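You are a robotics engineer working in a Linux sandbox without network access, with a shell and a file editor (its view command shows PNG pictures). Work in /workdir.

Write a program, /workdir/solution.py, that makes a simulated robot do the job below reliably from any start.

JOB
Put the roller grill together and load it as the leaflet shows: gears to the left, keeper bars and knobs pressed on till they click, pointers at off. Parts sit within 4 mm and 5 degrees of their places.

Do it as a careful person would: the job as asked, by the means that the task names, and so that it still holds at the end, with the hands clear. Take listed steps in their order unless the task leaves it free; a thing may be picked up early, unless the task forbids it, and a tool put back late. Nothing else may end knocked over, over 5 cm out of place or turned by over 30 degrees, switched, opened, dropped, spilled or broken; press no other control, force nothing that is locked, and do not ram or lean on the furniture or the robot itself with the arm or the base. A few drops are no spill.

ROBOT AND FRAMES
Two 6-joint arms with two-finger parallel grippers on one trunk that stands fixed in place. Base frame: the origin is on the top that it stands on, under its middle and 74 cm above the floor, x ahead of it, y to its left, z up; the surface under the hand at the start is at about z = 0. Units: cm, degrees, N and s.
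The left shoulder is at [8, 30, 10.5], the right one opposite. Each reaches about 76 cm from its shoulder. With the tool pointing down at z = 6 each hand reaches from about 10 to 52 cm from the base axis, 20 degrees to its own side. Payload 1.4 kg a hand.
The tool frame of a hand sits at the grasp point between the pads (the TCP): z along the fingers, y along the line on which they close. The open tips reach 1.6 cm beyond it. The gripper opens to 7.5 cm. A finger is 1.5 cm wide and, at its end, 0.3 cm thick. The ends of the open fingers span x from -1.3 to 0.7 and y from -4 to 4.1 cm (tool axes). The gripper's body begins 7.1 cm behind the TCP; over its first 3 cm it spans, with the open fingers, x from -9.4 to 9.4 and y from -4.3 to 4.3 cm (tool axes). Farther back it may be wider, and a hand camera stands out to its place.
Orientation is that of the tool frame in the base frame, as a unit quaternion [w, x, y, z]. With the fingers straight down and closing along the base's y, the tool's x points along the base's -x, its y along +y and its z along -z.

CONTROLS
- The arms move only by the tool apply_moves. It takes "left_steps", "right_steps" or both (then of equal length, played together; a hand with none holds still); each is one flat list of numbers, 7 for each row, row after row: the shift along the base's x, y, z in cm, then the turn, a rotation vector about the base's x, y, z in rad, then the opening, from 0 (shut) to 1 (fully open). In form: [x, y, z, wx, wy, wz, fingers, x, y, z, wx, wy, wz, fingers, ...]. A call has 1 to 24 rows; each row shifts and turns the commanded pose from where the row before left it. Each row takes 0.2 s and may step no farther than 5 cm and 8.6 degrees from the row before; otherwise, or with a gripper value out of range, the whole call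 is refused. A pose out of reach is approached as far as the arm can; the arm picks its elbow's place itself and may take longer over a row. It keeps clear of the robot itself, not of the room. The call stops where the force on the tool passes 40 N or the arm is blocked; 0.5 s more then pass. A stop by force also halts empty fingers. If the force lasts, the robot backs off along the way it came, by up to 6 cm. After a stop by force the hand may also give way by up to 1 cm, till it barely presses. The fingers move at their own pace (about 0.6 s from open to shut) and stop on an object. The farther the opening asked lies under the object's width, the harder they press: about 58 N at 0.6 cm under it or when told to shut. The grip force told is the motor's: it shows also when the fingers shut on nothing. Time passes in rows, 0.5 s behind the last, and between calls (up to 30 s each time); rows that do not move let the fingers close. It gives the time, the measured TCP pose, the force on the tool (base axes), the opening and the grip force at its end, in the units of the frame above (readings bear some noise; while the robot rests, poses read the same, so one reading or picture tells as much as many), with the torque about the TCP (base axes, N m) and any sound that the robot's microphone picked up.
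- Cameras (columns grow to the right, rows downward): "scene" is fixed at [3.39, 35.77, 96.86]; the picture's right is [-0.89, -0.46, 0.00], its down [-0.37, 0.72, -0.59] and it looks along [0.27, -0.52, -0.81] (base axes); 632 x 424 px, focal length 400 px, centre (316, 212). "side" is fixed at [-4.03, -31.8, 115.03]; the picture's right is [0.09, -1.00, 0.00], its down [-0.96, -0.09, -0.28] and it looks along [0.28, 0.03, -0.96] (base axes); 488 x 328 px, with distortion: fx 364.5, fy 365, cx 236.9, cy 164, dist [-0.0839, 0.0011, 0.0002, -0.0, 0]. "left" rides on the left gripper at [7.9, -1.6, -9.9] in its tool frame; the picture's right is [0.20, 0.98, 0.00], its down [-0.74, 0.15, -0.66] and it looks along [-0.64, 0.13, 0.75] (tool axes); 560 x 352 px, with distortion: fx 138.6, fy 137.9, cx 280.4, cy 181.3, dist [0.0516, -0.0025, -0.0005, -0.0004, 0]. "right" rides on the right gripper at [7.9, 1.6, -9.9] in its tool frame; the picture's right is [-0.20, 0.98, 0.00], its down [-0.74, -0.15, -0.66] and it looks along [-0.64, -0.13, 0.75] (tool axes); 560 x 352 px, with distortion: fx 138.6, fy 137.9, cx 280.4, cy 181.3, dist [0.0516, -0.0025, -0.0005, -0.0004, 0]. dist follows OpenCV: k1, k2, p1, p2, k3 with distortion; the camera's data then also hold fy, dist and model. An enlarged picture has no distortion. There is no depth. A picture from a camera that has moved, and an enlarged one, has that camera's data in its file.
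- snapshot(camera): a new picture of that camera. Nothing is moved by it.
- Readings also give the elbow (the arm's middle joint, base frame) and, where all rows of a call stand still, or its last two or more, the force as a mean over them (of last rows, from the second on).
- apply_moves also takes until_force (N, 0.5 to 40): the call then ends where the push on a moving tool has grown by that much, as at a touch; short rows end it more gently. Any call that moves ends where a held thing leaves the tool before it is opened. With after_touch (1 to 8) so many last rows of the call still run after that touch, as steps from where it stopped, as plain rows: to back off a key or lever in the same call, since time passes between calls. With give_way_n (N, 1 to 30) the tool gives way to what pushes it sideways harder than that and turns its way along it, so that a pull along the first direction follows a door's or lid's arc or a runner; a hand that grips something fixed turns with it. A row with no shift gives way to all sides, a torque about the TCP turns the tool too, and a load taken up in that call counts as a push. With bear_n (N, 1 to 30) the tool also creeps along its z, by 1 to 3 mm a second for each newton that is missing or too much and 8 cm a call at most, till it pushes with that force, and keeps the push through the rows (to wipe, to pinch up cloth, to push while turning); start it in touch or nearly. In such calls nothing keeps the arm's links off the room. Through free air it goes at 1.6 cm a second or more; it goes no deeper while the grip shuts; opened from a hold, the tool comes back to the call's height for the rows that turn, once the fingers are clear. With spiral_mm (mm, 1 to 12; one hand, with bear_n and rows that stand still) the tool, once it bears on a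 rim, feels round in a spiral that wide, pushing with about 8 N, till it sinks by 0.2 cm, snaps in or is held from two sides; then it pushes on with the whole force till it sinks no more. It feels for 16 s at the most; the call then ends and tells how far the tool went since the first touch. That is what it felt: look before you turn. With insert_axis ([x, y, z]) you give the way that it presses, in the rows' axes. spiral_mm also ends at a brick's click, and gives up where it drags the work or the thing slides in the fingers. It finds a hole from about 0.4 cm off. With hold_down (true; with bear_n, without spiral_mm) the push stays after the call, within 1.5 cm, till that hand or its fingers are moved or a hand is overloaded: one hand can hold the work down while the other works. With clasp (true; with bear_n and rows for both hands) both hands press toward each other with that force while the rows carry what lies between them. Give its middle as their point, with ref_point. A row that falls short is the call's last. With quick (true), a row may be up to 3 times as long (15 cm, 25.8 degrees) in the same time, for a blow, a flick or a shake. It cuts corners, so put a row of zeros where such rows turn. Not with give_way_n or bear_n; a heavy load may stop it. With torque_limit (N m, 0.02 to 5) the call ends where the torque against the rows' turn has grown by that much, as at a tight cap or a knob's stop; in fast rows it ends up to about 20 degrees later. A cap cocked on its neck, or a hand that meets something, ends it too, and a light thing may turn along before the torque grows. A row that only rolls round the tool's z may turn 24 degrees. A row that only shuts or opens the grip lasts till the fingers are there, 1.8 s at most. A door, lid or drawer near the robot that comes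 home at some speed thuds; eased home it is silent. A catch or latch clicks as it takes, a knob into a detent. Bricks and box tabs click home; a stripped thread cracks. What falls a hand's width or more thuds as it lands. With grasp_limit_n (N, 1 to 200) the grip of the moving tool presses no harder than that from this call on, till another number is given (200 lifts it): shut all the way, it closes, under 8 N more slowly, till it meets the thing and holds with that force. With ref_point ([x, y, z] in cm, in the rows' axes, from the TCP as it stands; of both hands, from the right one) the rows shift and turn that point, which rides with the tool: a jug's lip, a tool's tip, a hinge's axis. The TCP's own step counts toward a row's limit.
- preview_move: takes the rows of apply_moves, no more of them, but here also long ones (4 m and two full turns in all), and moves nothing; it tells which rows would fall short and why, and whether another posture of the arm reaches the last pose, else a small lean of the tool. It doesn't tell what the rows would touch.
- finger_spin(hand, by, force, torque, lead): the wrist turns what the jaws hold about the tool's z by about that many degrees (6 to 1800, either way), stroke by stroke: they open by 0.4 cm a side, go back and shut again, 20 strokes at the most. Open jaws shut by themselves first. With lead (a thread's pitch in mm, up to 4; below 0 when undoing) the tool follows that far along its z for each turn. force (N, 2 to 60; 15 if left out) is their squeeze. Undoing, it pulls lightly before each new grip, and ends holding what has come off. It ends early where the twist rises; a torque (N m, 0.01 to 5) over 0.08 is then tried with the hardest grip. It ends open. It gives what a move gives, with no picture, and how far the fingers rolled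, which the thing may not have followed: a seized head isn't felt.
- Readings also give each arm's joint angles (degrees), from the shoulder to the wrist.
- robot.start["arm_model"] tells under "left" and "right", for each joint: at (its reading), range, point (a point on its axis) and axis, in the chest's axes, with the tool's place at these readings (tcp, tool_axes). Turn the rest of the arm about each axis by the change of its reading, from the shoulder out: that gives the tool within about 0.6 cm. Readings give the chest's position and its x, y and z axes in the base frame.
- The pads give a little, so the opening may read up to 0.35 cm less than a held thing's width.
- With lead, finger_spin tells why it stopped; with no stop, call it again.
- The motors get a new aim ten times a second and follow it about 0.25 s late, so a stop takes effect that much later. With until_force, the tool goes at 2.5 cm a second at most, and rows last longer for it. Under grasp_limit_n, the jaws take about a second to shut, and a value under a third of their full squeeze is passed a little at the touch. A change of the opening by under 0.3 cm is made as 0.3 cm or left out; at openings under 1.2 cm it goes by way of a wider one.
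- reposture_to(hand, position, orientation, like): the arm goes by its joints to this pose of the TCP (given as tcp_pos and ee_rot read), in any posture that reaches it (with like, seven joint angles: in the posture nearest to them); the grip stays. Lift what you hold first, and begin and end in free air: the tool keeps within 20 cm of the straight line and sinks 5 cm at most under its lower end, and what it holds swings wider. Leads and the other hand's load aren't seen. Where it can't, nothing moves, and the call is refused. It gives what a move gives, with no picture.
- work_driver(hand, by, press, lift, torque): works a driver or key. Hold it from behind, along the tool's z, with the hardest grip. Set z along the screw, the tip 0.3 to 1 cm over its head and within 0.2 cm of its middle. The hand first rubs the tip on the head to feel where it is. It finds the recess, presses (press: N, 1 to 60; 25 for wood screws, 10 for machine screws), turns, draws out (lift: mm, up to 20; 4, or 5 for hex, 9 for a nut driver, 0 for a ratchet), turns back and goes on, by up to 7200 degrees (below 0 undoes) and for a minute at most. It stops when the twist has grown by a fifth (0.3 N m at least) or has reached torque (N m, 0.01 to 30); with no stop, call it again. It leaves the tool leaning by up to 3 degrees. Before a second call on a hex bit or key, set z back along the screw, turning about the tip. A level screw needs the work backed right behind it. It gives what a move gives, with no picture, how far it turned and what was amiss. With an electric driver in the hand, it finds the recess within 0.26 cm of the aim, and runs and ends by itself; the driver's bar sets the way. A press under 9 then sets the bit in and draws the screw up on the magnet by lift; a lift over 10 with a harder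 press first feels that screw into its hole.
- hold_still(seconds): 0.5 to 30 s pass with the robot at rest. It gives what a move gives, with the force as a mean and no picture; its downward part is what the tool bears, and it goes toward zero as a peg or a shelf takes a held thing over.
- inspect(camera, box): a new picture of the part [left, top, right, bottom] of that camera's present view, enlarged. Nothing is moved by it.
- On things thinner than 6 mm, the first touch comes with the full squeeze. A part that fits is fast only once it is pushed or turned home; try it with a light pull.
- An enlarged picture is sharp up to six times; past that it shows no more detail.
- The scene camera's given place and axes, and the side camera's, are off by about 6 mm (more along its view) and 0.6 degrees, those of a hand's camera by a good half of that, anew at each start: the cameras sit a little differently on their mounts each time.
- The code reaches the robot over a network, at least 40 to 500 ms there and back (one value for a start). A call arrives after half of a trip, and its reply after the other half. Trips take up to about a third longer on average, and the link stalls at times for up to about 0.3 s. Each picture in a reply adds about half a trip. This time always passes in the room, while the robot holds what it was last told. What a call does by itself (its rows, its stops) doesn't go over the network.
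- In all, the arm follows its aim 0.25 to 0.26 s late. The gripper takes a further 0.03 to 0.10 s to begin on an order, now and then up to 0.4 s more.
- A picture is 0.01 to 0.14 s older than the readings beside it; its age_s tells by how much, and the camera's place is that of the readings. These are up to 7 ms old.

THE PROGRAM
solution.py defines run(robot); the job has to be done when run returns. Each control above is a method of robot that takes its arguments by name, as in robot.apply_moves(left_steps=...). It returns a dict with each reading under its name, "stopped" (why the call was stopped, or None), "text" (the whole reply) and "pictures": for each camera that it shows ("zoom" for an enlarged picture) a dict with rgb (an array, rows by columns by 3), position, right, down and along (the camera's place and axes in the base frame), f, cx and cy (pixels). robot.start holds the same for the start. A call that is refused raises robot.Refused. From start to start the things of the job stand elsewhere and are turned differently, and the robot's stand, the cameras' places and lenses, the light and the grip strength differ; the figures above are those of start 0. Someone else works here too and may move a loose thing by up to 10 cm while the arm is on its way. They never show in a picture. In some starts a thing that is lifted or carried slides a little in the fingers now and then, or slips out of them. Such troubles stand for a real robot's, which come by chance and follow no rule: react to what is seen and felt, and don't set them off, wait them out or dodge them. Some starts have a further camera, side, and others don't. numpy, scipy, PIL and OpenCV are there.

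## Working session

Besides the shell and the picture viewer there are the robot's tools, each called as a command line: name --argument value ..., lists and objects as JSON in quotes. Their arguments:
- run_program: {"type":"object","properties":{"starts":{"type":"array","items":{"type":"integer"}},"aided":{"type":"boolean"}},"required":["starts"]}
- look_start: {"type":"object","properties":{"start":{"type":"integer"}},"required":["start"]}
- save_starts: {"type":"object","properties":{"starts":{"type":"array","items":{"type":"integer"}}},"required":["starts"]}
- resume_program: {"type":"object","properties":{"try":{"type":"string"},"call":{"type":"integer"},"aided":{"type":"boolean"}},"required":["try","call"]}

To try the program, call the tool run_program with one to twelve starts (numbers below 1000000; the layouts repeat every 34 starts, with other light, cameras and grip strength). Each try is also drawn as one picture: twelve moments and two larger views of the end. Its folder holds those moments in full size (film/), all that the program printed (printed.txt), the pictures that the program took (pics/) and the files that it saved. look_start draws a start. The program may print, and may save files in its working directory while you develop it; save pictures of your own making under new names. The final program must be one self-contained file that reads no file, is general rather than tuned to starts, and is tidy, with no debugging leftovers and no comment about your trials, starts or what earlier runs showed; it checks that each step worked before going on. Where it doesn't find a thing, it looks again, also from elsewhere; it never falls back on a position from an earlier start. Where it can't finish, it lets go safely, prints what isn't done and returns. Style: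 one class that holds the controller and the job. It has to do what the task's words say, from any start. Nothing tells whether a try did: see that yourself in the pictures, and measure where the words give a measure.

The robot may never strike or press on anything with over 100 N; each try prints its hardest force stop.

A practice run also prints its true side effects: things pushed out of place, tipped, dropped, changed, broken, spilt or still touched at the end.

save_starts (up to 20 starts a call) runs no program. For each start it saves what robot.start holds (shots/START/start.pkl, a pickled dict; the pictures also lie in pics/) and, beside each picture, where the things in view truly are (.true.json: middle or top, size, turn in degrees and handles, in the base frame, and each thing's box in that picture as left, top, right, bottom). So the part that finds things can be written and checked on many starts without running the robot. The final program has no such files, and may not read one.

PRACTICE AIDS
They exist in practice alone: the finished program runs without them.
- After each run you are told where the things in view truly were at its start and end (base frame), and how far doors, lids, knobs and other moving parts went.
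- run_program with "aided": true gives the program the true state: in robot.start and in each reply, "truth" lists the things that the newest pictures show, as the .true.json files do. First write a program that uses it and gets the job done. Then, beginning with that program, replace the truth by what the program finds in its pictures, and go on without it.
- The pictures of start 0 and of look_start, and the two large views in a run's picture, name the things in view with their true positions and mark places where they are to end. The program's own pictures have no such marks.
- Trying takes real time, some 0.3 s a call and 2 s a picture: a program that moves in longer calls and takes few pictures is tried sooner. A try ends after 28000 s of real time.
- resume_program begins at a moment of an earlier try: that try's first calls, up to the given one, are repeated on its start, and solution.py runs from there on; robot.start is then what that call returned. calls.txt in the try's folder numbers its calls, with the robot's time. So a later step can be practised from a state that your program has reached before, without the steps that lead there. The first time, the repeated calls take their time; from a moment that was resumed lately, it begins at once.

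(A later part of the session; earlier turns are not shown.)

```bash
cd /workdir && sed -n 130,168p src/b_shapes.py; cat src/d_arm.py src/e_move.py
```

```text
    "grill", grill_solids(), 0.4,
    [block((-14.8, 14.8), (-10.5, 10.5), (0, FLOOR)), block((-14.8, -5.8), (-10.5, 10.5), (0, WALL_TOP)),
     block((13.4, 14.8), (-10.5, 10.5), (0, WALL_TOP)), block((-5.8, 13.4), (9.85, 10.5), (0, 5)),
     *[block((x, x), (y, y), (WALL_TOP, 10.8), 0.3) for x, y in (*SHAFTS, *itertools.product(WALLS, (-9.3, 9.3)))]])
LEAFLET = make_kind(
    "leaflet", [(box((-21.2, 21.2), (0, 0.1), (0, 30)), BRIGHT)], 1.0,
    [block((-21.2, 21.2), (-0.3, 0.6), (0, 30)), block((-12, 12), (0, 16), (0, 30))])
REST = make_kind(
    "roller rest", [(box((-7.5, 7.5), (-12, 12), (-0.35, 0.35)), WOODEN)], 0.4,
    [block((-7.5, 7.5), (-12, 12), (-0.35, 0.35)), *[block((x - 0.7, x + 0.7), (-11.8, 11.8), (0, 2.45)) for x in (-6, 6)]],
    height=0.35, flips=BOTH_WAYS, sure=0.58)
BOARD = make_kind(
    "sausage board", [(box((-6, 6), (-9, 9), (-0.3, 0.3)), BRIGHT)], 0.4,
    [block((-6, 6), (-9, 9), (-0.3, 0.3)), *[block((x - 0.5, x + 0.5), (-9, 9), (0, 1.9)) for x in (-4, 4)]],
    height=0.3, flips=BOTH_WAYS, sure=0.58)
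PAN = make_kind(
    "drip pan", pan_solids(), 0.4, [block((-9.15, 9.15), (-8.6, 10.4), (-1.2, 0.8)), block((-2.2, 2.2), (-10.4, -8.6), (-1.2, 1.2))],
    make_grasps((0, -9.43, 0), (0, 180), (-10, -5, 0, 5, 10, 20, 30, 40), [(0, 0), (1.2, 0.2), (-1.2, 0.2)], 0.6),
    pan_wall_grasps(), height=1.2, sure=0.75, width=2.0, play=1.6, drop=0.3, slack=0.3,
    balls=beads(np.vstack([box(np.linspace(-8.2, 8.2, 5), np.linspace(-7.6, 9.4, 5), [-0.2]), [(0, -9.5, 0)]]), 0.95),
    seats=pose([(BAY_MIDDLE, -0.87, FLOOR + 1.2)]), stops=[(0, -1.2, 9), (0, -1.2, 4.5), (0, -1.2, 0.7), (0, 0, 0.15)])
ROLLER = make_kind(
    "roller", roller_solids(), 0.3, [block((-8.2, 8.4), (0, 0), (0, 0), 1.31)],
    make_grasps((0, 0, 0), (0, 180), PITCHES, [(2, 0), (3.5, 0.6), (0, 1.5)], 0.85),
    make_grasps((0, 0, 0), (0, 180), PITCHES[3:], [(6, 4), (-6, 4)], 0.85),
    height=1.4, raised=1.3, turns=BOTH_WAYS, round=True, sure=0.68, width=2.6, play=0.6,
    balls=np.vstack([beads(along(X, 7.9, 9), 1.31), beads(along(X, 10.5, 2), 0.35)]),
    seats=pose([(BAY_MIDDLE, k * PITCH, 7.7) for k in (2, 1, 0, -1, -2)]), stops=[(0, 0, 4.15)])
KEEPER = make_kind(
    "keeper bar", keeper_solids(), 0.3, [block((-0.8, 0.8), (-10.5, 10.5), (-0.7, 0.7))],
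    make_grasps((0, 0, 0), (90, -90), PITCHES, [(2, 0), (4, 0.8), (0, 1.5)], 0.35),
    make_grasps((0, 0, 0), (90, -90), PITCHES[3:], [(7, 4), (-7, 4)], 0.35),
    height=0.7, flips=BOTH_WAYS, sure=0.74, width=1.6, clicks=True,
    fallen=[make_shape([(carry(spins(Y, np.pi / 2), points), tone) for points, tone in keeper_solids()])],
    balls=beads(along(Y, 9.9, 13), 0.7), seats=pose([(x, 0, WALL_TOP + 0.7) for x in WALLS]), stops=[(0, 0, 1.35)])
KNOB = make_kind(
    "knob", knob_solids(), 0.15, [block((0, 0), (0, 0), (-0.6, -0.4), 1.57)],
    knob_grasps(PITCHES[2:], 0, 0.5),
    [(tool @ spins(X, roll * DEGREE), cost) for roll in (-20, -10, 10, 20) for tool, cost in knob_grasps(PITCHES[-2:], 4, 0.4)],
# ---------------------------------------------------------------- the arms

JOINTS = [0, 1, 3, 4, 5, 6]
STRAIGHT_AHEAD = np.array([0, 0, 90, 0, 90, 0]) * DEGREE
FRICTION = np.array([0.45, 1.3, 1.0, 1.2, 1.2, 0.9]) * DEGREE
LAGS = np.radians([[-0.4, -1.6, -1.2, -1.45, -1.05, -0.9], [0.4, 1.0, 0.9, 1.15, 1.05, 0.9]])
STIFFNESS = np.array([80, 80, 80, 10, 10, 10])
FINGER_BEADS = 48
ARM_DOUBT = spread(0.07, 0.003)
VIEW_DOUBT = spread(0.2, 0.006)
ARM_ERRORS = np.r_[np.array([1, 0.7, 0.7, 3, 2, 2]) * DEGREE, 0.3, 0.3, 0.4, [0.4 * DEGREE] * 3, 1, 1, 0.2]
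GRIP_DOUBT = np.diag([0.4, 0.12, 0.3, 0.015, 0.05, 0.02]) ** 2


def make_arm(start, name):
    """An arm's model, with its angles counted from the posture that holds the hand straight ahead."""
    model = start["arm_model"][name]
    chest = frame(start["chest position"], np.transpose(start["chest axes"]))
    tool = chest @ frame(model["tcp"], Rotation.from_matrix(np.transpose(model["tool_axes"])).as_matrix())
    arm = Record(name=name, points=carry(chest, model["point"])[JOINTS], offsets=np.zeros(6), shift=np.zeros(3),
                 axes=unit(np.array(model["axis"])[JOINTS] @ chest[:3, :3].T))
    moves = links(arm, STRAIGHT_AHEAD - np.radians(model["at"])[JOINTS])
    arm.points = np.array([carry(move, point) for move, point in zip(moves, arm.points)])
    arm.signs = np.sign([(move[:3, :3] @ axis).sum() for move, axis in zip(moves, arm.axes)])
    arm.axes = np.array([Z, Y, Y, Y, Z, X])
    arm.tool = moves[5] @ tool
    arm.wrist = np.r_[arm.points[4, :2], arm.points[5, 2]]
    arm.limits = np.sort((np.radians(model["range"])[JOINTS] - STRAIGHT_AHEAD[:, None]) * arm.signs[:, None]).T
    arm.limits[0, 2] = -58 * DEGREE
    arm.parked = np.array([np.sign(arm.points[0, 1]) * 65, -8, 0, 65, 0, 0]) * DEGREE
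    arm.mount = arm.given_mount = inverse(tool) @ camera_pose(start["pictures"][name])
    arm.lags, arm.opening, arm.load, arm.views = LAGS, FULL_WIDTH, None, []
    return arm


def links(arm, angles):
    """How each of the six links has moved at these joint angles."""
    turns = turn(angles[..., None] * arm.axes)
    hinges = frame(arm.points - (turns @ arm.points[..., None])[..., 0], turns)
    hinges[..., 0, :3, 3] += arm.shift
    return list(itertools.accumulate(np.moveaxis(hinges, -3, 0), np.matmul))


def tool_at(arm, angles):
    return links(arm, angles)[5] @ arm.tool


def angles_for(arm, tools):
    """The joint angles for tool poses, and how far they keep from the joints' ends (negative: out of reach)."""
    moves = tools @ inverse(arm.tool)
    wrist = carry(moves, arm.wrist) - arm.points[0] - arm.shift
    swing = np.arctan2(wrist[..., 1], wrist[..., 0])
    rest = turn(-swing[..., None] * Z) @ moves[..., :3, :3]
    pitch = np.arctan2(-rest[..., 2, 0], rest[..., 0, 0])
    shoulder, upper, fore, hand = np.diff(np.vstack([arm.points[:4], arm.wrist]), axis=0) @ (1, 0, -1j)
    span = length(wrist[..., :2]) - 1j * wrist[..., 2] - shoulder - hand * np.exp(1j * pitch)
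    cosine = (abs(span) ** 2 - abs(upper) ** 2 - abs(fore) ** 2) / (2 * abs(upper * fore))
    elbow = np.arccos(np.clip(cosine, -1, 1)) - np.angle(fore / upper)
    lean = np.angle(span / (upper + fore * np.exp(1j * elbow)))
    angles = np.stack([swing, lean, elbow, pitch - lean - elbow, np.arcsin(np.clip(rest[..., 1, 0], -1, 1)),
                       np.arctan2(-rest[..., 1, 2], rest[..., 1, 1])], axis=-1)
    return angles, room(arm, angles)


def room(arm, angles):
    """How far the joints keep from their ends. The elbow's room counts half, as an outstretched arm is unsteady."""
    readings = angles - arm.offsets
    return np.minimum((readings - arm.limits[0]) * (1, 1, 0.5, 1, 1, 1), arm.limits[1] - readings).min(-1)


def strain(arm, angles):
    """The friction of each joint as a share of its usual one; that of the shoulder grows with the reach."""
    reach = length(carry(links(arm, angles)[2], arm.points[3])[:2] - arm.points[0, :2])
    return np.r_[1, 0.15 + reach / 32, np.ones(4)]


def hand_beads(arm, width):
    """The fingers, the gripper's body and its camera as balls in the tool frame."""
    levels = [(1.45, -0.8, 0.28, 3), (0.8, -1.3, 0.36, 3), (0.1, -1.85, 0.45, 3), (-0.6, -2.4, 0.54, 3),
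              (-1.7, -3.35, 1.0, 4), (-2.9, -4.4, 1.47, 4), (-4.1, -5.4, 1.95, 4)]
    blade = np.vstack([box(np.linspace(back, 0.7, count), [width / 2 + thick], [z]) for z, back, thick, count in levels])
    body = [box(np.linspace(-8.2, -0.4, 4), np.linspace(-half, half, 4), [z]) for half, z in ((width / 2 + 1.5, -6.5), (4, -8.6))]
    camera = carry(arm.mount, -1.8 * Z)
    return np.vstack([beads(blade), beads(blade * (1, -1, 1)), beads(np.vstack(body), 1.3), beads([camera], 2.6),
                      beads(np.linspace(camera, (-4.4, 0, -13), 5)[1:-1], 1.2), beads([(-4.4, 0, -13)], 3.6)])


def link_beads(arm, moves):
    """Upper arm, forearm and wrist as balls, for links that have moved like this."""
    upper, fore = np.linspace(*arm.points[1:3], 6)[1:], np.linspace(*arm.points[2:4], 6)[1:]
    return np.concatenate([carry(moves[1], upper), carry(moves[2], fore), carry(moves[3], [arm.wrist, arm.wrist + 6.5 * Z])], axis=-2), 4.5


def arm_blocks(arm):
    """An arm as an obstacle: its foot, its upper arm and the rest, each as (link, blocks)."""
    foot, shoulder, elbow, wrist = arm.points[:4]
    return [(0, [block(*np.transpose([foot - 6 * Z, foot + 4 * Z]), 5.9)]), (1, [block(*np.transpose([shoulder, elbow]), 5.3)]),
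            (2, [block(*np.transpose([elbow, wrist]), 4.5)]),
            (5, [block(*np.transpose([arm.wrist + (0, -5, -12), arm.wrist + (17, 5, 4)]), 2)])]


def backed_off(tools, rise, upright=False):
    """Tool poses that are raised by so much: upright, or else drawn up and a little back in the plane of the fingers."""
    return pose(rise * (Z if upright else unit(Z - tools[..., 2:3, 1] * tools[..., :3, 1] - 0.6 * tools[..., :3, 2]))) @ tools


def leaned_back(arm, angles, rise):
    """The joint angles after the shoulder alone has raised the hand by so much."""
    return angles - np.eye(6)[1] * rise / max(length(tool_at(arm, angles)[:2, 3] - arm.points[0, :2]), 20)


def rows_through(arm, aims):
    """The rows of apply_moves that lead an arm's command on through these joint readings."""
    tools = tool_at(arm, np.vstack([arm.aim, aims]))
    return np.c_[np.diff(tools[:, :3, 3], axis=0), twist(tools[1:] @ inverse(tools[:-1]))[:, 3:], np.full(len(aims), arm.opening / FULL_WIDTH)]


def eased(rows):
    """Shares of a way that begin and end gently, where the longest step is about 1 / rows of it."""
    count = int(1.5 * rows) + 2
    return (1 - np.cos(np.arange(1, count + 1) * np.pi / count)) / 2


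# ---------------------------------------------------------------- the controller and the job

LIFT = 3.5
RELAY_COST = 5
HOPELESS = 60
Setback = RuntimeError


def require(condition, trouble):
    if not condition:
        raise Setback(trouble)


class GrillBuilder:
    """Moves the arms, keeps track of what the hand cameras have seen, and does the job."""

    def __init__(self, robot):
        self.robot = robot
        self.random = np.random.default_rng(0)
        self.arms = [make_arm(robot.start, name) for name in ("left", "right")]
        self.grill = make_thing(GRILL, pose(35 * X))
        self.table, self.focus = block((-6, 74), (-40, 40), (-50, 50)), 35 * X
        self.things, self.ghosts, self.tried, self.trouble = [], [], [], None
        self.shown = np.zeros(len(CELLS))
        self.latched = self.grill_known = False
        self.state = self.state_doubt = None
        self.unseen = [block((17, 75), (-200, 200), (0, 11.5)), block((47, 75), (-200, 200), (0, 18)), block((55, 75), (-200, 200), (0, 28))]
        self.note(robot.start)

    def attempt(self, step, *arguments):
        """Runs a step and tells whether it worked."""
        try:
            step(*arguments)
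        except Setback as trouble:
            self.trouble = trouble
            return False
        return True

    def other(self, arm):
        return self.arms[arm is self.arms[0]]

    def forget(self, thing):
        self.things = [other for other in self.things if other is not thing]

    def loose(self, *kinds):
        return [thing for thing in self.things if thing.seat is None and any(thing.kind is kind for kind in kinds)]

    def seated(self, *kinds):
        return [thing for thing in self.things if thing.seat is not None and any(thing.kind is kind for kind in kinds)]

    # ------------------------------------------------------------ moving

    def note(self, reply):
        self.reply = reply
        for sound in re.findall("snap|click|pop", " ".join(re.findall("^heard.*", reply["text"], re.MULTILINE))):
            self.latched = sound != "pop"
        for arm in self.arms:
            arm.readings = arm.signs * (np.radians(reply[f"{arm.name}_joint angles"])[JOINTS] - STRAIGHT_AHEAD)
            arm.angles = arm.readings + arm.offsets
            arm.hand = tool_at(arm, arm.angles)
            arm.width = reply[f"{arm.name}_width"]
            if arm.load:
                arm.load.pose = arm.hand @ arm.load.grip

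    def send(self, arm, aims, **options):
        """Commands these joint readings one after the other; false if the robot stopped on the way."""
        dense = []
        for first, last in itertools.pairwise([arm.aim, *aims]):
            step = twist(inverse(tool_at(arm, first)) @ tool_at(arm, last))
            dense += list(np.linspace(first, last, int(max(length(step[:3]) / 4.3, length(step[3:]) / 0.135)) + 2)[1:])
        for part in np.array_split(dense, (len(dense) + 23) // 24):
            self.note(self.robot.apply_moves(**{f"{arm.name}_steps": rows_through(arm, part).ravel().tolist()}, **options))
            stopped, short = self.reply["stopped"], "out of reach" in self.reply["text"]
            arm.aim = part[-1]
            if stopped or short:
                for each in self.arms:
                    self.settle(each)
                break
        if arm.load and ("left the tool" in str(stopped) or arm.width < arm.load.width - 0.7):
            thing, arm.load = arm.load, None
            self.forget(thing)
            self.focus = thing.pose[:3, 3] * (1, 1, 0)
            raise Setback(f"the {thing.kind.name} slipped out of the fingers")
        return not (stopped or short)

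    def settle(self, arm):
        """Makes the pose that an arm has reached its commanded one, where that is in doubt."""
        arm.aim = arm.readings
        place = {name: self.reply[f"{arm.name}_{key}"] for name, key in (("position", "tcp_pos"), ("orientation", "ee_rot"), ("like", "joint angles"))}
        with contextlib.suppress(self.robot.Refused):
            self.note(self.robot.reposture_to(hand=arm.name, **{name: list(map(float, value)) for name, value in place.items()}))

    def drive(self, arm, path):
        """Leads the joints through these angles, aiming past each by the lag that its friction causes."""
        aims, reached, ways, shares = [arm.aim], arm.angles, np.zeros(6), strain(arm, path[-1])
        for angles in path:
            moving = np.abs(angles - reached) > 0.07 * DEGREE
            ways = np.where(moving, np.sign(angles - reached), ways)
            reached = np.where(moving, angles, reached)
            lags = np.where(ways > 0, arm.lags[1], arm.lags[0])
            aims.append(np.where(moving, np.clip(angles - arm.offsets + shares * lags, *arm.limits), aims[-1]))
        require(self.send(arm, aims[1:]), f"the {arm.name} arm met something")
        news = np.clip(ways * (arm.aim - arm.readings) / shares, -0.5 * FRICTION, 3 * FRICTION) - ways * lags
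        arm.lags = arm.lags + (0.4 * ways + [[-0.2], [0.2]] * np.abs(ways)) * news
        if np.abs(arm.aim - arm.readings).max() > 4.5 * DEGREE:
            self.settle(arm)

    def miss(self, arm, angles):
        """How far the hand is from where these angles would put it."""
        return length(twist(inverse(arm.hand) @ tool_at(arm, angles)) * (1, 1, 1, 8, 8, 8))

    def slide(self, arm, tool, pace):
        """Moves the hand straight to a pose, by at most pace cm in a row."""
        way = twist(inverse(arm.hand) @ tool)
        path, spare = angles_for(arm, arm.hand @ untwist(eased(length(way * (1, 1, 1, 15, 15, 15)) / pace)[:, None] * way))
        require(spare.min() > -3 * DEGREE, f"the {arm.name} arm is at the end of its reach")
        self.drive(arm, path)

    def lift(self, arm, rise):
        """Raises the hand in a straight line as far as it reaches, and for the rest by the shoulder alone."""
        rises = rise * eased(rise / 0.9)
        path, spare = angles_for(arm, backed_off(arm.hand, rises[:, None], bool(arm.load)))
        count = np.cumprod(spare > 0).sum()
        start, risen = (path[count - 1], rises[count - 1]) if count else (arm.angles, 0)
        self.drive(arm, [*path[:count], *(leaned_back(arm, start, height - risen) for height in rises[count:])])

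    def steer(self, arm, grip, goal, tolerance, tries):
        """Brings a frame that rides with the hand to a pose whose z is the way in.

        Small misses are made up by shoulder and wrist alone, which place the hand more finely than the other joints.
        """
        def misses(angles):
            return twist(inverse(goal) @ tool_at(arm, angles) @ grip) * (1, 1, 0.6, 3, 3, 10)

        fine = np.eye(6)[[1, 3, 4, 5]]
        for _ in range(tries):
            miss = misses(arm.angles)
            if length(miss) < tolerance:
                break
            slopes = (misses(arm.angles + 1e-4 * fine) - miss) / 1e-4
            angles = arm.angles - np.linalg.lstsq(slopes.T, miss, rcond=None)[0] @ fine
            if length(misses(angles)) < 0.7 * tolerance and np.abs(angles - arm.angles).max() < 3 * DEGREE and room(arm, angles) > 0:
                self.drive(arm, np.linspace(arm.angles, angles, 3)[1:])
            else:
                self.slide(arm, goal @ inverse(grip), 0.7)

    def bear(self, arm, point, force):
        """Pushes straight down through a point with about this force, by the give of the joints; false if it is stopped."""
        rise = carry(tool_at(arm, arm.angles + 1e-4 * np.eye(6)) @ inverse(arm.hand), point)[:, 2] - point[2]
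        gives = -force * rise / 1e-4 / 100 / STIFFNESS
        return self.send(arm, np.linspace(arm.aim, arm.readings + gives + FRICTION * np.tanh(gives / FRICTION), 6)[1:])

    def set_fingers(self, arm, opening, force=200):
        arm.opening = min(opening, FULL_WIDTH)
        self.send(arm, [arm.aim], grasp_limit_n=force)

    def clearance(self, arm, angles, opening, load=None, ignored=None, floor=0.0, planned=False):
        """For stacked joint angles: where the beads of hand, load and arm are, and how far from any obstacle.

        The first joint's axis is an obstacle for the wrist, as the arm is hard to steer there.
        For a move that is only planned, the other arm counts as parked.
        """
        balls = hand_beads(arm, opening)
        if load:
            balls = np.vstack([balls, np.c_[carry(load.grip, load.kind.balls[:, :3]), load.kind.balls[:, 3]]])
        moves, as_read = links(arm, angles), links(arm, angles - arm.offsets)
        points, radii = carry(moves[5] @ arm.tool, balls[:, :3]), balls[:, 3]
        own = np.min([distance(carry(inverse(as_read[link]) @ as_read[5] @ arm.tool, balls[:, :3]), blocks)
                      for link, blocks in arm_blocks(arm)[:2]], axis=0)
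        limbs, radius = link_beads(arm, moves)
        points = np.concatenate([points, limbs], axis=-2)
        gaps = points[..., 2] - floor
        gaps[..., :len(radii)] = np.minimum(gaps[..., :len(radii)], own)
        gaps[..., -2] = np.minimum(gaps[..., -2], length(limbs[..., -2, :2] - arm.points[0, :2]) - 0.5)
        other = self.other(arm)
        obstacles = [(np.eye(4), ROOM + self.unseen)]
        obstacles += [(links(other, other.parked if planned else other.angles)[link], np.add(blocks, 1.5 * np.eye(7)[6]))
                      for link, blocks in arm_blocks(other)]
        obstacles += [(thing.pose, thing.kind.blocks) for thing in self.things if thing is not load and thing is not ignored]
        for place, blocks in obstacles:
            local = carry(inverse(place), points.reshape(-1, 3)).reshape(points.shape)
            near = distance(local, [around(blocks)]) < 8
            gaps[near] = np.minimum(gaps[near], distance(local[near], blocks))
        return points, gaps - np.r_[radii, np.full(limbs.shape[-2], radius)]

    def routes(self, arm, goal, margin):
        """Curves of joint angles to the goal that keep off all obstacles, the more direct ones first."""
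        shares = np.r_[0, eased(22)]
        weights = np.c_[(1 - shares) ** 3, 3 * shares * (1 - shares) ** 2, 3 * shares ** 2 * (1 - shares), shares ** 3]
        for scatter in (0, 0.1, 0.2, 0.3, 0.3, 0.45, 0.45, 0.6, 0.6, 0.9, 0.9, 1.2, 1.2):
            knots = np.tile(np.linspace(arm.angles, goal, 4), (20 if scatter else 1, 1, 1))
            knots[:, 1:3] += scatter * self.random.normal((0, -0.7, -0.2, 0.3, 0, 0), (0.4, 0.6, 0.6, 0.7, 0.4, 0.6), (len(knots), 2, 6))
            knots[:, 1:3] = np.clip(knots[:, 1:3], *(arm.limits + arm.offsets + [[4 * DEGREE], [-4 * DEGREE]]))
            curves = weights @ knots
            points, gaps = self.clearance(arm, curves, arm.opening, arm.load)
            leaving, nearing = (gaps[:, [end]] - 0.3 + 0.25 * length(points - points[:, [end]]) for end in (0, -1))
            clear = (gaps > np.minimum(margin, np.minimum(leaving, nearing))).all((1, 2))
            if clear.any():
                yield curves[np.where(clear, length(np.diff(points, axis=1)).sum((1, 2)), np.inf).argmin()]

    def allowed(self, arm, curve):
        """Whether the robot would follow a curve of joint angles to its end."""
        rows = rows_through(arm, np.clip(curve[2::2] - arm.offsets, *arm.limits))
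        try:
            return "fall short" not in self.robot.preview_move(**{f"{arm.name}_steps": rows.ravel().tolist()})["text"]
        except self.robot.Refused:
            return False

    def travel(self, arm, goals):
        """Takes the arm to the first of these postures to which there is a free way; a hand that is hemmed in is raised first."""
        for count in range(3):
            if count:
                self.lift(arm, 5)
            curves = (curve for margin in (3, 1.2) for goal in goals for curve in itertools.islice(self.routes(arm, goal, margin), 3))
            curve = next((curve for curve in curves if self.allowed(arm, curve)), None)
            if curve is not None or not len(goals) or arm.hand[2, 3] > 18:
                break
        require(curve is not None, f"there is no free way for the {arm.name} arm")
        tools = tool_at(arm, curve)
        steps = twist(inverse(tools[:-1]) @ tools[1:])
        rows = np.r_[0, np.cumsum(np.maximum(length(steps[:, :3]) / 4, length(steps[:, 3:]) / 0.125) + 1e-6)]
        legs = int(rows[-1] / 14) + 1
        for leg in range(legs):
            marks = (leg + eased(rows[-1] / legs)) * rows[-1] / legs
            self.drive(arm, np.transpose([np.interp(marks, rows, angles) for angles in curve.T]))
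        for _ in range(2):
            if self.miss(arm, curve[-1]) > 0.8:
                self.drive(arm, curve[-1:])

    def park(self, arm):
        """Folds an arm up, turned away from the other one."""
        if self.miss(arm, arm.parked) > 4:
            self.travel(arm, [arm.parked])

    def hover(self, arm, tool):
        """Takes the hand to a pose a little above this one."""
        self.park(self.other(arm))
        angles, spare = angles_for(arm, pose(np.outer((4, 0, 1), Z)) @ tool)
        goals = np.array([angles[0], leaned_back(arm, angles[1], 4), angles[2]])[spare > (3 * DEGREE, 0, 0)]
        self.travel(arm, goals[self.clearance(arm, goals, arm.opening, arm.load)[1].min(1) > 0])
```

```bash
cd /workdir && cat src/f_see.py
```

```text
    # ------------------------------------------------------------ looking

    def look_from_above(self, arm, points, reach):
        """Takes the hand camera to a steep view of these points past the fingers, unlike its earlier ones."""
        self.park(self.other(arm))
        count = 6000
        slants = self.random.normal(0, 0.45, (count, 3)) * (1, 1, 0)
        ranges = reach * self.random.uniform(0.8, 1.3, count)
        asides = self.random.normal(0, (0.22, 0.18, 0), (count, 3))
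        sights = pose(points.mean(0), slants) @ spins(Z, self.random.uniform(-np.pi, np.pi, count)) @ pose(ranges[:, None] * Z, np.pi * X)
        tools = sights @ pose(vectors=asides + 0.2 * Y) @ pose(-arm.mount[:3, 3])
        angles, spare = angles_for(arm, tools)
        local = carry(inverse(tools @ arm.mount), points)
        beyond = np.abs(local[..., :2] / np.maximum(local[..., 2:], 1) + (0, 0.55)) - (1.55, 0.58)
        costs = 4 * length(slants) ** 2 + 3 * np.abs(np.log(ranges / reach)) + length(asides * (2, 3, 0)) ** 2
        costs += 30 * np.clip(beyond.max(-1), 0, 0.4).mean(-1) + 0.3 * length(angles - arm.angles)
        costs += sum(3 * np.exp(-length((angles - past) * (2, 2, 2, 1.5, 1.5, 1)) ** 2) for past in arm.views[-8:])
        goals = angles[[index for index in np.argsort(costs) if spare[index] > 4 * DEGREE][:200]]
        self.travel(arm, goals[self.clearance(arm, goals, arm.opening, arm.load)[1].min(1) > 4][:3])
        arm.views.append(arm.angles)

    def look_near(self, points, reach):
        """Takes the camera of the nearer free arm to a view of these points, and gives that arm."""
        for arm in sorted(self.arms, key=lambda arm: length(arm.points[0] - points.mean(0))):
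            if not arm.load and self.attempt(self.look_from_above, arm, points, reach):
                return arm
        raise self.trouble

    def picture(self, arm, points):
        """A view from the hand camera that is enlarged to show these points."""
        eye, lens = arm.hand @ arm.mount, self.robot.start["pictures"][arm.name]
        local = carry(inverse(eye), points)
        flat = np.clip(local[:, :2] / np.maximum(local[:, 2:], 0.1), -2, 2)
        pixels = (lens["cx"], lens["cy"]) + lens["f"] * flat * (1 + lens["dist"][0] * length(flat)[:, None] ** 2)
        size = np.array(lens["rgb"].shape[1::-1])
        low, high = np.clip([pixels.min(0) - 6, pixels.max(0) + 6], 0, size)
        half = np.maximum((high - low) / 2, size / 10)
        middle = np.clip((low + high) / 2, half, size - half)
        reply = self.robot.inspect(camera=arm.name, box=np.r_[middle - half, middle + half].round().astype(int).tolist())
        view = make_view(reply["pictures"]["zoom"], eye)
        view.screens = [(make_shape(gripper_solids(arm.width), 20), arm.hand, 0.25)]
        return view

    def best_fit(self, view, shape, guess, doubt, screens, tries, enough=0.75, least=0.0, lowest=-np.inf):
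        """The best of several fits, which begin at the guess and at likely poses around it, as long as the score gives hope."""
        fits = []
        for count in range(1, tries + 1):
            start = guess @ untwist(self.random.multivariate_normal(np.zeros(6), doubt)) if fits else guess
            fits.append(fit(view, shape, guess, doubt, screens, start))
            fits[-1].score -= 0.1 * (fits[-1].pose[2, 3] < lowest)
            if not max(least, 0.6 * count / tries) <= best_of(fits).score <= enough:
                break
        return best_of(fits)

    def screens(self, *ignored):
        """All known things but these, as what may hide something else."""
        return [(thing.kind.shape, thing.pose, 0.15) for thing in self.things if not any(thing is other for other in ignored)]

    def grill_shape(self):
        return joined(GRILL.shape, [(thing.kind.shape, thing.seat) for thing in self.seated(*PARTS[1:])])

    def move_grill(self, place):
        self.grill.pose = place
        for thing in self.seated(*PARTS):
            thing.pose = place @ thing.seat

    # ------------------------------------------------------------ calibrating the arms on the grill

    def calibrate(self):
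        """Learns how each arm differs from its model, from views of its fingers and of the grill.

        For each arm the state holds the joints' offsets, the camera's offset on its mount and the foot's shift;
        then come the grill's x, y and heading. The last view checks that both arms agree on where the grill is.
        """
        self.state, self.state_doubt, self.things = np.zeros(33), np.diag(np.r_[ARM_ERRORS, ARM_ERRORS, 0, 0, 0]) ** 2, []
        for arm, wanted in zip(self.arms * 2, (5, 6, 1)):
            good = 0
            for count in range(2 * wanted + 2):
                if good < wanted and self.attempt(self.look_from_above, arm, self.grill_bounds(0 if self.things else 10), 35 if self.things else 40):
                    if count < 2 < wanted:
                        self.learn_from_fingers(arm)
                    good += self.learn_from_grill(arm, self.picture(arm, self.grill_bounds(6 if good else 28)), wanted > 1)
            require(2 * good >= wanted, f"the {arm.name} camera can't make out the grill")

    def grill_bounds(self, margin):
        return bounds(GRILL, self.grill.pose, margin)

    def own_state(self, arm, states):
        return states[..., 15:30] if arm is self.arms[1] else states[..., :15]

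    def learn_from_fingers(self, arm):
        view = self.picture(arm, carry(arm.hand, FINGERS.shape.corners))
        view.screens = [(make_shape([(box((-9, 0.8), (-8, 8), (-9, -4.6)), DARK)], 20), arm.hand, 0)]
        self.learn(view, FINGERS.shape, [], lambda states: inverse(arm.given_mount @ untwist(self.own_state(arm, states)[..., 6:12])),
                   (self.state, self.state_doubt), spread(0.02, 0.001), 0.5)

    def learn_from_grill(self, arm, view, anywhere=True):
        """Fits the grill where it was, or else anywhere that its red box shows; false if neither works."""
        def grill_poses(states):
            return pose(states[..., 30:] * (1, 1, 0), states[..., 30:] * (0, 0, 1))

        def predict(states):
            own = self.own_state(arm, states)
            hands = pose(own[..., 12:] - arm.shift) @ tool_at(arm, arm.readings + own[..., :6])
            return inverse(hands @ arm.given_mount @ untwist(own[..., 6:12])) @ grill_poses(states)

        beliefs = [(self.state, self.state_doubt)] if self.things else []
        beliefs += [(np.r_[self.state[:30], place[:2, 3], heading(place)], block_diag(self.state_doubt[:30, :30], np.diag([2, 2, 0.08]) ** 2))
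                    for place in spot_grill(view) if anywhere]
        for belief in beliefs:
            screens = [(pan.kind.shape, view.eye @ predict(belief[0]) @ pan.seat, 0.15) for pan in self.seated(PAN)]
            if self.learn(view, self.grill_shape(), screens, predict, belief, spread_from(inverse(predict(belief[0])), ARM_DOUBT), 0.68):
                self.things = self.things or [self.grill]
                self.move_grill(grill_poses(self.state))
                return True
        return False

    def learn(self, view, shape, screens, predict, belief, noise, enough):
        """A Kalman update from a fit of a shape, whose pose before the camera follows from the state by predict."""
        def slopes(state):
            return twist(inverse(predict(state)) @ predict(state + 1e-5 * np.eye(len(state)))).T / 1e-5

        prior, doubt = belief
        expected = slopes(prior) @ doubt @ slopes(prior).T + noise
        found = self.best_fit(view, shape, view.eye @ predict(prior), 3 * expected, screens, 40, enough + 0.05)
        seen, state = inverse(view.eye) @ found.pose, prior
        surprise = twist(inverse(predict(prior)) @ seen)
        if found.score < enough or found.share < 0.4 or surprise @ np.linalg.solve(expected + found.doubt, surprise) > 60:
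            return False
        for _ in range(3):
            slope = slopes(state)
            gain = doubt @ slope.T @ np.linalg.inv(slope @ doubt @ slope.T + found.doubt + noise)
            state = prior + gain @ (twist(inverse(predict(state)) @ seen) + slope @ (state - prior))
        self.state, self.state_doubt = state, doubt - gain @ slope @ doubt
        for arm in self.arms:
            own = self.own_state(arm, state)
            arm.offsets, arm.mount, arm.shift = own[:6], arm.given_mount @ untwist(own[6:12]), own[12:]
        self.note({**self.reply, "text": ""})
        return True

    # ------------------------------------------------------------ finding things

    def find_grill(self):
        """Looks where the grill stands now."""
        self.state_doubt[30:, 30:] += np.diag([0.3, 0.3, 0.015]) ** 2
        for count in range(6):
            arm = self.look_near(self.grill_bounds(4), 32 + 2 * count)
            view = self.picture(arm, self.grill_bounds(8 + 4 * count))
            if self.learn_from_grill(arm, view):
                self.grill_known = True
                return
        raise Setback("the grill can't be made out")

    def find_leaflet(self):
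        """Finds the leaflet that stands behind the grill, so that the arms can keep off it; the table lies evenly about the two."""
        foot, lean = pose((52, self.grill.pose[1, 3] + 4, 0), -np.pi / 2 * Z), spins(X, -30 * DEGREE)
        doubt = spread_from(inverse(lean), np.diag([6, 4, 0.2, 0.006, 0.006, 0.05]) ** 2)
        for _ in range(8):
            arm = self.look_near(carry(foot @ lean, LEAFLET.shape.corners * (1.2, 1, 1)), 38)
            view = self.picture(arm, carry(foot @ lean, LEAFLET.shape.corners * (1.7, 1, 1.25)))
            found = self.best_fit(view, LEAFLET.shape, foot @ lean, doubt, self.screens(), 80, 0.84)
            if found.score > 0.76 and found.share > 0.5:
                self.things.append(make_thing(LEAFLET, found.pose))
                self.table = block((-6, 74), (found.pose[1, 3] + self.grill.pose[1, 3]) / 2 + np.array([-50, 50]), (-50, 50))
                self.unseen = [block((0, 75), (-200, 200), (0, 4))]
                return
        raise Setback("the leaflet can't be made out, so the arms can't keep off it")

    def missing(self, kind):
        return len(kind.seats) - len(self.loose(kind)) - len(self.seated(kind))

    def quarters(self, scatter):
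        """Spots from which to survey the table on both sides of the grill."""
        spots = [(22, -38, 0), (52, -38, 0), (52, 32, 0), (22, 32, 0)] + self.grill.pose[1, 3] * Y
        return spots + self.random.uniform(-scatter, scatter, (4, 3)) * (1, 1, 0)

    def least_seen(self):
        """The open spot of the table around which the surveys have shown least."""
        gaps = [distance(carry(inverse(thing.pose), CELLS + Z), thing.kind.blocks) for thing in self.loose(GRILL, LEAFLET)]
        free = np.min([*gaps, distance(CELLS, ROOM + FEET), 7 - distance(CELLS, [self.table])], axis=0) > 1
        near = length(CELLS[free, None] - CELLS) < 13
        best = (near @ (free * 0.3 ** self.shown)).argmax()
        self.shown += 0.5 * near[best]
        return CELLS[free][best]

    def search(self, spots, kinds, more):
        """Seeks these kinds around these spots; then, as long as a part is missing, it surveys up to so many more."""
        self.shown /= 2
        for spot in spots:
            self.attempt(self.survey, spot, 38, kinds)
        for _ in range(more):
            if any(map(self.missing, PARTS)):
                self.attempt(self.survey, self.least_seen(), 30, [])

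    def view_around(self, spot, reach):
        """A view of the surroundings of a spot, in which the grill and the leaflet may hide things."""
        region = spot + box(*[np.linspace(-reach / 2, reach / 2, 3)] * 2, [0])
        view = self.picture(self.look_near(region, reach), spot + 1.15 * (region - spot))
        view.screens += self.screens(*self.loose(*PARTS, *STANDS))
        return view

    def survey(self, spot, reach, kinds):
        """Looks around a spot on the table: checks the loose things that are known, and seeks missing ones and those of these kinds."""
        view, finds = self.view_around(spot, reach), []
        around_cells = [in_sight(view, CELLS + aside, view.screens[:1]) for aside in box((-7, 7), (-7, 7), [1])]
        self.shown += np.all([*around_cells, in_sight(view, CELLS + Z, view.screens), length(CELLS - spot) < 25], axis=0)
        for thing in self.loose(*PARTS):
            found = self.fit_again(view, thing, thing.pose[None], 0.5, 0.25)
            if found.share > 0.75 and found.score < 0.6:
                self.lose(thing)
            finds.append((thing.kind, found))
        for kind in PARTS:
            if self.missing(kind) or any(kind is other for other in kinds):
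                guesses = propose(view, kind, spot + (kind.height + kind.raised / 2) * Z, 26)[:6 + 4 * self.missing(kind)]
                finds += [(kind, self.fit_lying(view, kind, guess, 0.35, 0.2 + kind.raised / 2)) for guess in guesses]
        self.sort_in(PARTS, finds, 0.62)
        view.screens += [(thing.kind.shape, thing.pose, 0.2) for thing in self.loose(*PARTS)]
        finds = []
        for stand, (kind, racks) in zip(STANDS, RACKS):
            for thing, rack in itertools.product(self.loose(kind), racks):
                guess = pose(thing.pose[:3, 3] * (1, 1, 0), heading(thing.pose) * Z) @ pose(rack + stand.height * Z)
                finds.append((stand, self.fit_lying(view, stand, guess, 0.4, 0.25)))
        self.sort_in(STANDS, finds, 0.4)

    def seek_astray(self, kind):
        """Seeks a thing near where it was lost, in views from three sides, as it may lie askew on something else or in the grill."""
        views, hints = [self.view_around(self.focus + self.random.uniform((-4, -4, 2), 4), 36) for _ in range(3)], []
        for (number, view), level in itertools.product(enumerate(views), (kind.height + 0.5, kind.height + 2.5, 6, 9, 11.2)):
            for guess in propose(view, kind, self.focus + level * Z, 18)[:4]:
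                found = self.fit_lying(view, kind, guess, 0.6, 1.2, lean=0.25)
                if found.share > 0.5 and not any(overlap(make_thing(kind, found.pose), other) for other in self.loose(*PARTS) + self.seated(kind)):
                    hints.append((found, views[number:] + views[:number]))
        hints.sort(key=lambda hint: -hint[0].score)
        self.sort_in([kind], [(kind, self.cross_check(*hint)) for hint in hints[:30]], 0.5)

    def cross_check(self, found, views):
        """Follows a fit from the first view through the others, which settles its depth, and then scores it in all of them."""
        checks = []
        for before, view in itertools.pairwise(views * 2):
            slack = 4 if len(checks) < len(views) - 1 else 1
            doubt = spread(0.1, 0.015 * slack, 0.1, 0.02) + spread_from(inverse(found.pose) @ before.eye, spread(0.2, 0.006, 0.3 * slack))
            checks.append(self.best_fit(view, found.shape, found.pose, doubt, (), 2 * slack - 1, 0.78, 0.4))
            found = checks[-1] if checks[-1].share > 0.3 else found
        scores, shares = np.transpose([(check.score, check.share + 1e-6) for check in checks[-len(views):]])
        return Record(pose=found.pose, score=np.average(scores, weights=shares), share=shares.mean())

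    def fit_lying(self, view, kind, guess, shift, rise, screens=(), lean=0.0):
        """Fits a thing that lies about as guessed, but not sunk into the table. If it may lean, it may also have fallen over."""
        guess = pose(max(kind.height - 0.3 - guess[2, 3], 0) * Z) @ guess
        doubt = spread(shift, lean or kind.lean, rise, shift / length(kind.shape.corners).max())
        doubt += spread_from(inverse(guess) @ view.eye, VIEW_DOUBT)
        shapes, effort = ([kind.shape, *kind.fallen], (8, 0.8, 0.4)) if lean else ([kind.shape], (5, kind.sure, 0.45))
        return best_of(self.best_fit(view, shape, guess, doubt, screens, *effort, kind.height - 1.1) for shape in shapes)

    def fit_again(self, view, thing, guesses, shift, rise, screens=()):
        """The best fit of a known thing from these guesses. If that is poor it may lie askew, above all where it can lean on something."""
        kind = thing.kind
        found = best_of(self.fit_lying(view, kind, guess, shift, rise, screens) for guess in guesses)
        if found.score > kind.sure or found.share < 0.3:
            return found
        askew = self.fit_lying(view, kind, found.pose, shift, 2 * rise, screens, 0.1)
        found = best_of([found, self.fit_lying(view, kind, flattened(askew.pose), shift / 2, rise, screens)])
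        propped = any(gap_between(thing, other) < 2.5 for other in self.things if other is not thing)
        return askew if askew.score > found.score + (0.04 if propped else 0.12) else found

    def lose(self, thing):
        """Gives up a thing that doesn't show where it was seen, but keeps its place in mind."""
        self.forget(thing)
        self.ghosts.append(thing)

    def sort_in(self, kinds, finds, least):
        """Of the known loose things and the finds that show by at least this share, keeps the best seen that go together.

        A find counts for less where a closer look has not shown such a thing.
        """
        things = [make_thing(kind, levelled(kind, found.pose), found.score - 0.1 * (1 - found.share)) for kind, found in finds
                  if found.share > least and found.pose[0, 3] > -1 and distance(found.pose[:3, 3], [self.table]) < 14]
        for thing, ghost in itertools.product(things, self.ghosts):
            thing.score -= 0.04 * (thing.kind is ghost.kind and overlap(thing, ghost))
        things = self.loose(*kinds) + [thing for thing in things if thing.score > thing.kind.sure]
        for thing in things:
            self.forget(thing)
        for thing in sorted(things, key=lambda thing: thing.kind.sure - thing.score):
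            if self.missing(thing.kind) and not any(overlap(thing, other) for other in self.loose(*kinds) + self.seated(thing.kind)):
                self.things.append(thing)

    # ------------------------------------------------------------ looking closely

    def sight_loose(self, arm, thing, first):
        """Measures a thing that lies under the hand; at the first look also which way round it lies, and its neighbours."""
        kind = thing.kind
        view = self.picture(arm, bounds(kind, thing.pose, 4 if first else 2))
        neighbours = [other for other in self.loose(*PARTS) if other is not thing
                      and distance(carry(inverse(other.pose), arm.hand[:3, 3] * (1, 1, 0)), other.kind.blocks) < 8]
        for item in [*neighbours, thing] if first else [thing]:
            guesses = item.pose @ (item.kind.turns if first and item is thing else np.eye(4)[None])
            shift, rise = (0.5, 0.4 + item.kind.raised / 2) if first else (0.15, 0.1)
            found = self.fit_again(view, item, guesses, shift, rise, self.screens(item))
            seen = found.score > 0.62 and found.share > 0.3
            if seen:
                item.pose = levelled(item.kind, found.pose)
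        if not seen:
            self.lose(thing)
        require(seen, f"the {kind.name} isn't where it was seen")

    def sight_load(self, arm, view, scales=(0.3, 1, 3)):
        """Measures how the held thing lies in the fingers. It can slide and swivel there, but a big change has to show clearly."""
        thing, best = arm.load, None
        shape = thing.kind.shape if thing.kind.toned else toneless(thing.kind.shape)
        guess = untwist(twist(thing.grip @ inverse(thing.ideal)) * (1, 0, 1, 0, 1, 0)) @ thing.ideal
        twirl = spread(0, 0, 0, 0.1 * (thing.kind is KNOB and shows_pointer(thing.pose, view.eye)))
        for scale in scales:
            doubt = spread_from(inverse(guess), GRIP_DOUBT * np.square((scale, 1, scale, 1, scale, 1))) + twirl
            found = self.best_fit(view, shape, arm.hand @ guess, doubt, self.screens(thing), 8 if scale >= 1 else 2)
            if best is None or (found.score > max(best.score + 0.05, 0.55) and found.share > 0.2):
                best = found
            if best.score > (0.6 if scale >= 1 else 0.8):
                break
        require(best.score > 0.48 or best.share < 0.3, f"the {thing.kind.name} doesn't lie in the fingers as it should")
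        if best.score > 0.52 and best.share > 0.2:
            thing.pose, thing.grip = best.pose, inverse(arm.hand) @ best.pose

    def sight_grill(self, view, first):
        """Measures where the grill stands for this posture of the arm; after the first look, little can have changed."""
        guess, doubt = self.grill.pose, spread(0.15, 0.004)
        if first:
            guess = pose(guess[:3, 3] * (1, 1, 0), heading(guess) * Z)
            doubt = spread(0.4, 0, 0, 0.02) + spread_from(inverse(guess) @ view.eye, VIEW_DOUBT)
        found = self.best_fit(view, self.grill_shape(), guess, doubt, self.screens(self.grill, *self.seated(*PARTS[1:])), 8)
        require(found.score > (0.52 if self.grill_known else 0.64), "the grill isn't where it was seen")
        self.grill_known = True
        if found.score > (0.52 if first else 0.6):
            self.move_grill(found.pose)

    def sight_seat(self, arm, seat, first=False):
        """Measures the held thing and the grill in one picture, and gives the thing's offset from its seat."""
        thing, region = arm.load, carry(self.grill.pose, seat[:3, 3] + box((-9, 9), (-9, 9), [0]))
        view = self.picture(arm, np.vstack([bounds(thing.kind, thing.pose, 0), region, *[self.grill_bounds(0)] * first]))
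        self.sight_load(arm, self.picture(arm, bounds(KNOB, thing.pose, 0.5)) if thing.kind is KNOB else view)
        self.sight_grill(view, first)
        return offset(thing.kind, thing.pose, self.grill.pose @ seat)

    def sight_placed(self, arm, thing, seat):
        """Measures a thing that was let go at its seat."""
        kind, corners = thing.kind, thing.kind.shape.corners
        view = self.picture(arm, carry(self.grill.pose @ seat, corners + 7 * np.sign(corners)))
        self.sight_grill(view, True)
        goal = self.grill.pose @ seat
        if kind is KNOB:
            view = self.picture(arm, bounds(kind, goal, 1))
        found = self.best_fit(view, kind.shape, goal, spread(0.25, 0.02, 0.2, 0.3 / length(corners).max()), self.screens(thing), 8)
        require(found.score > 0.58 and found.share > 0.25, f"the {kind.name} doesn't show in its place")
        thing.pose = found.pose
```

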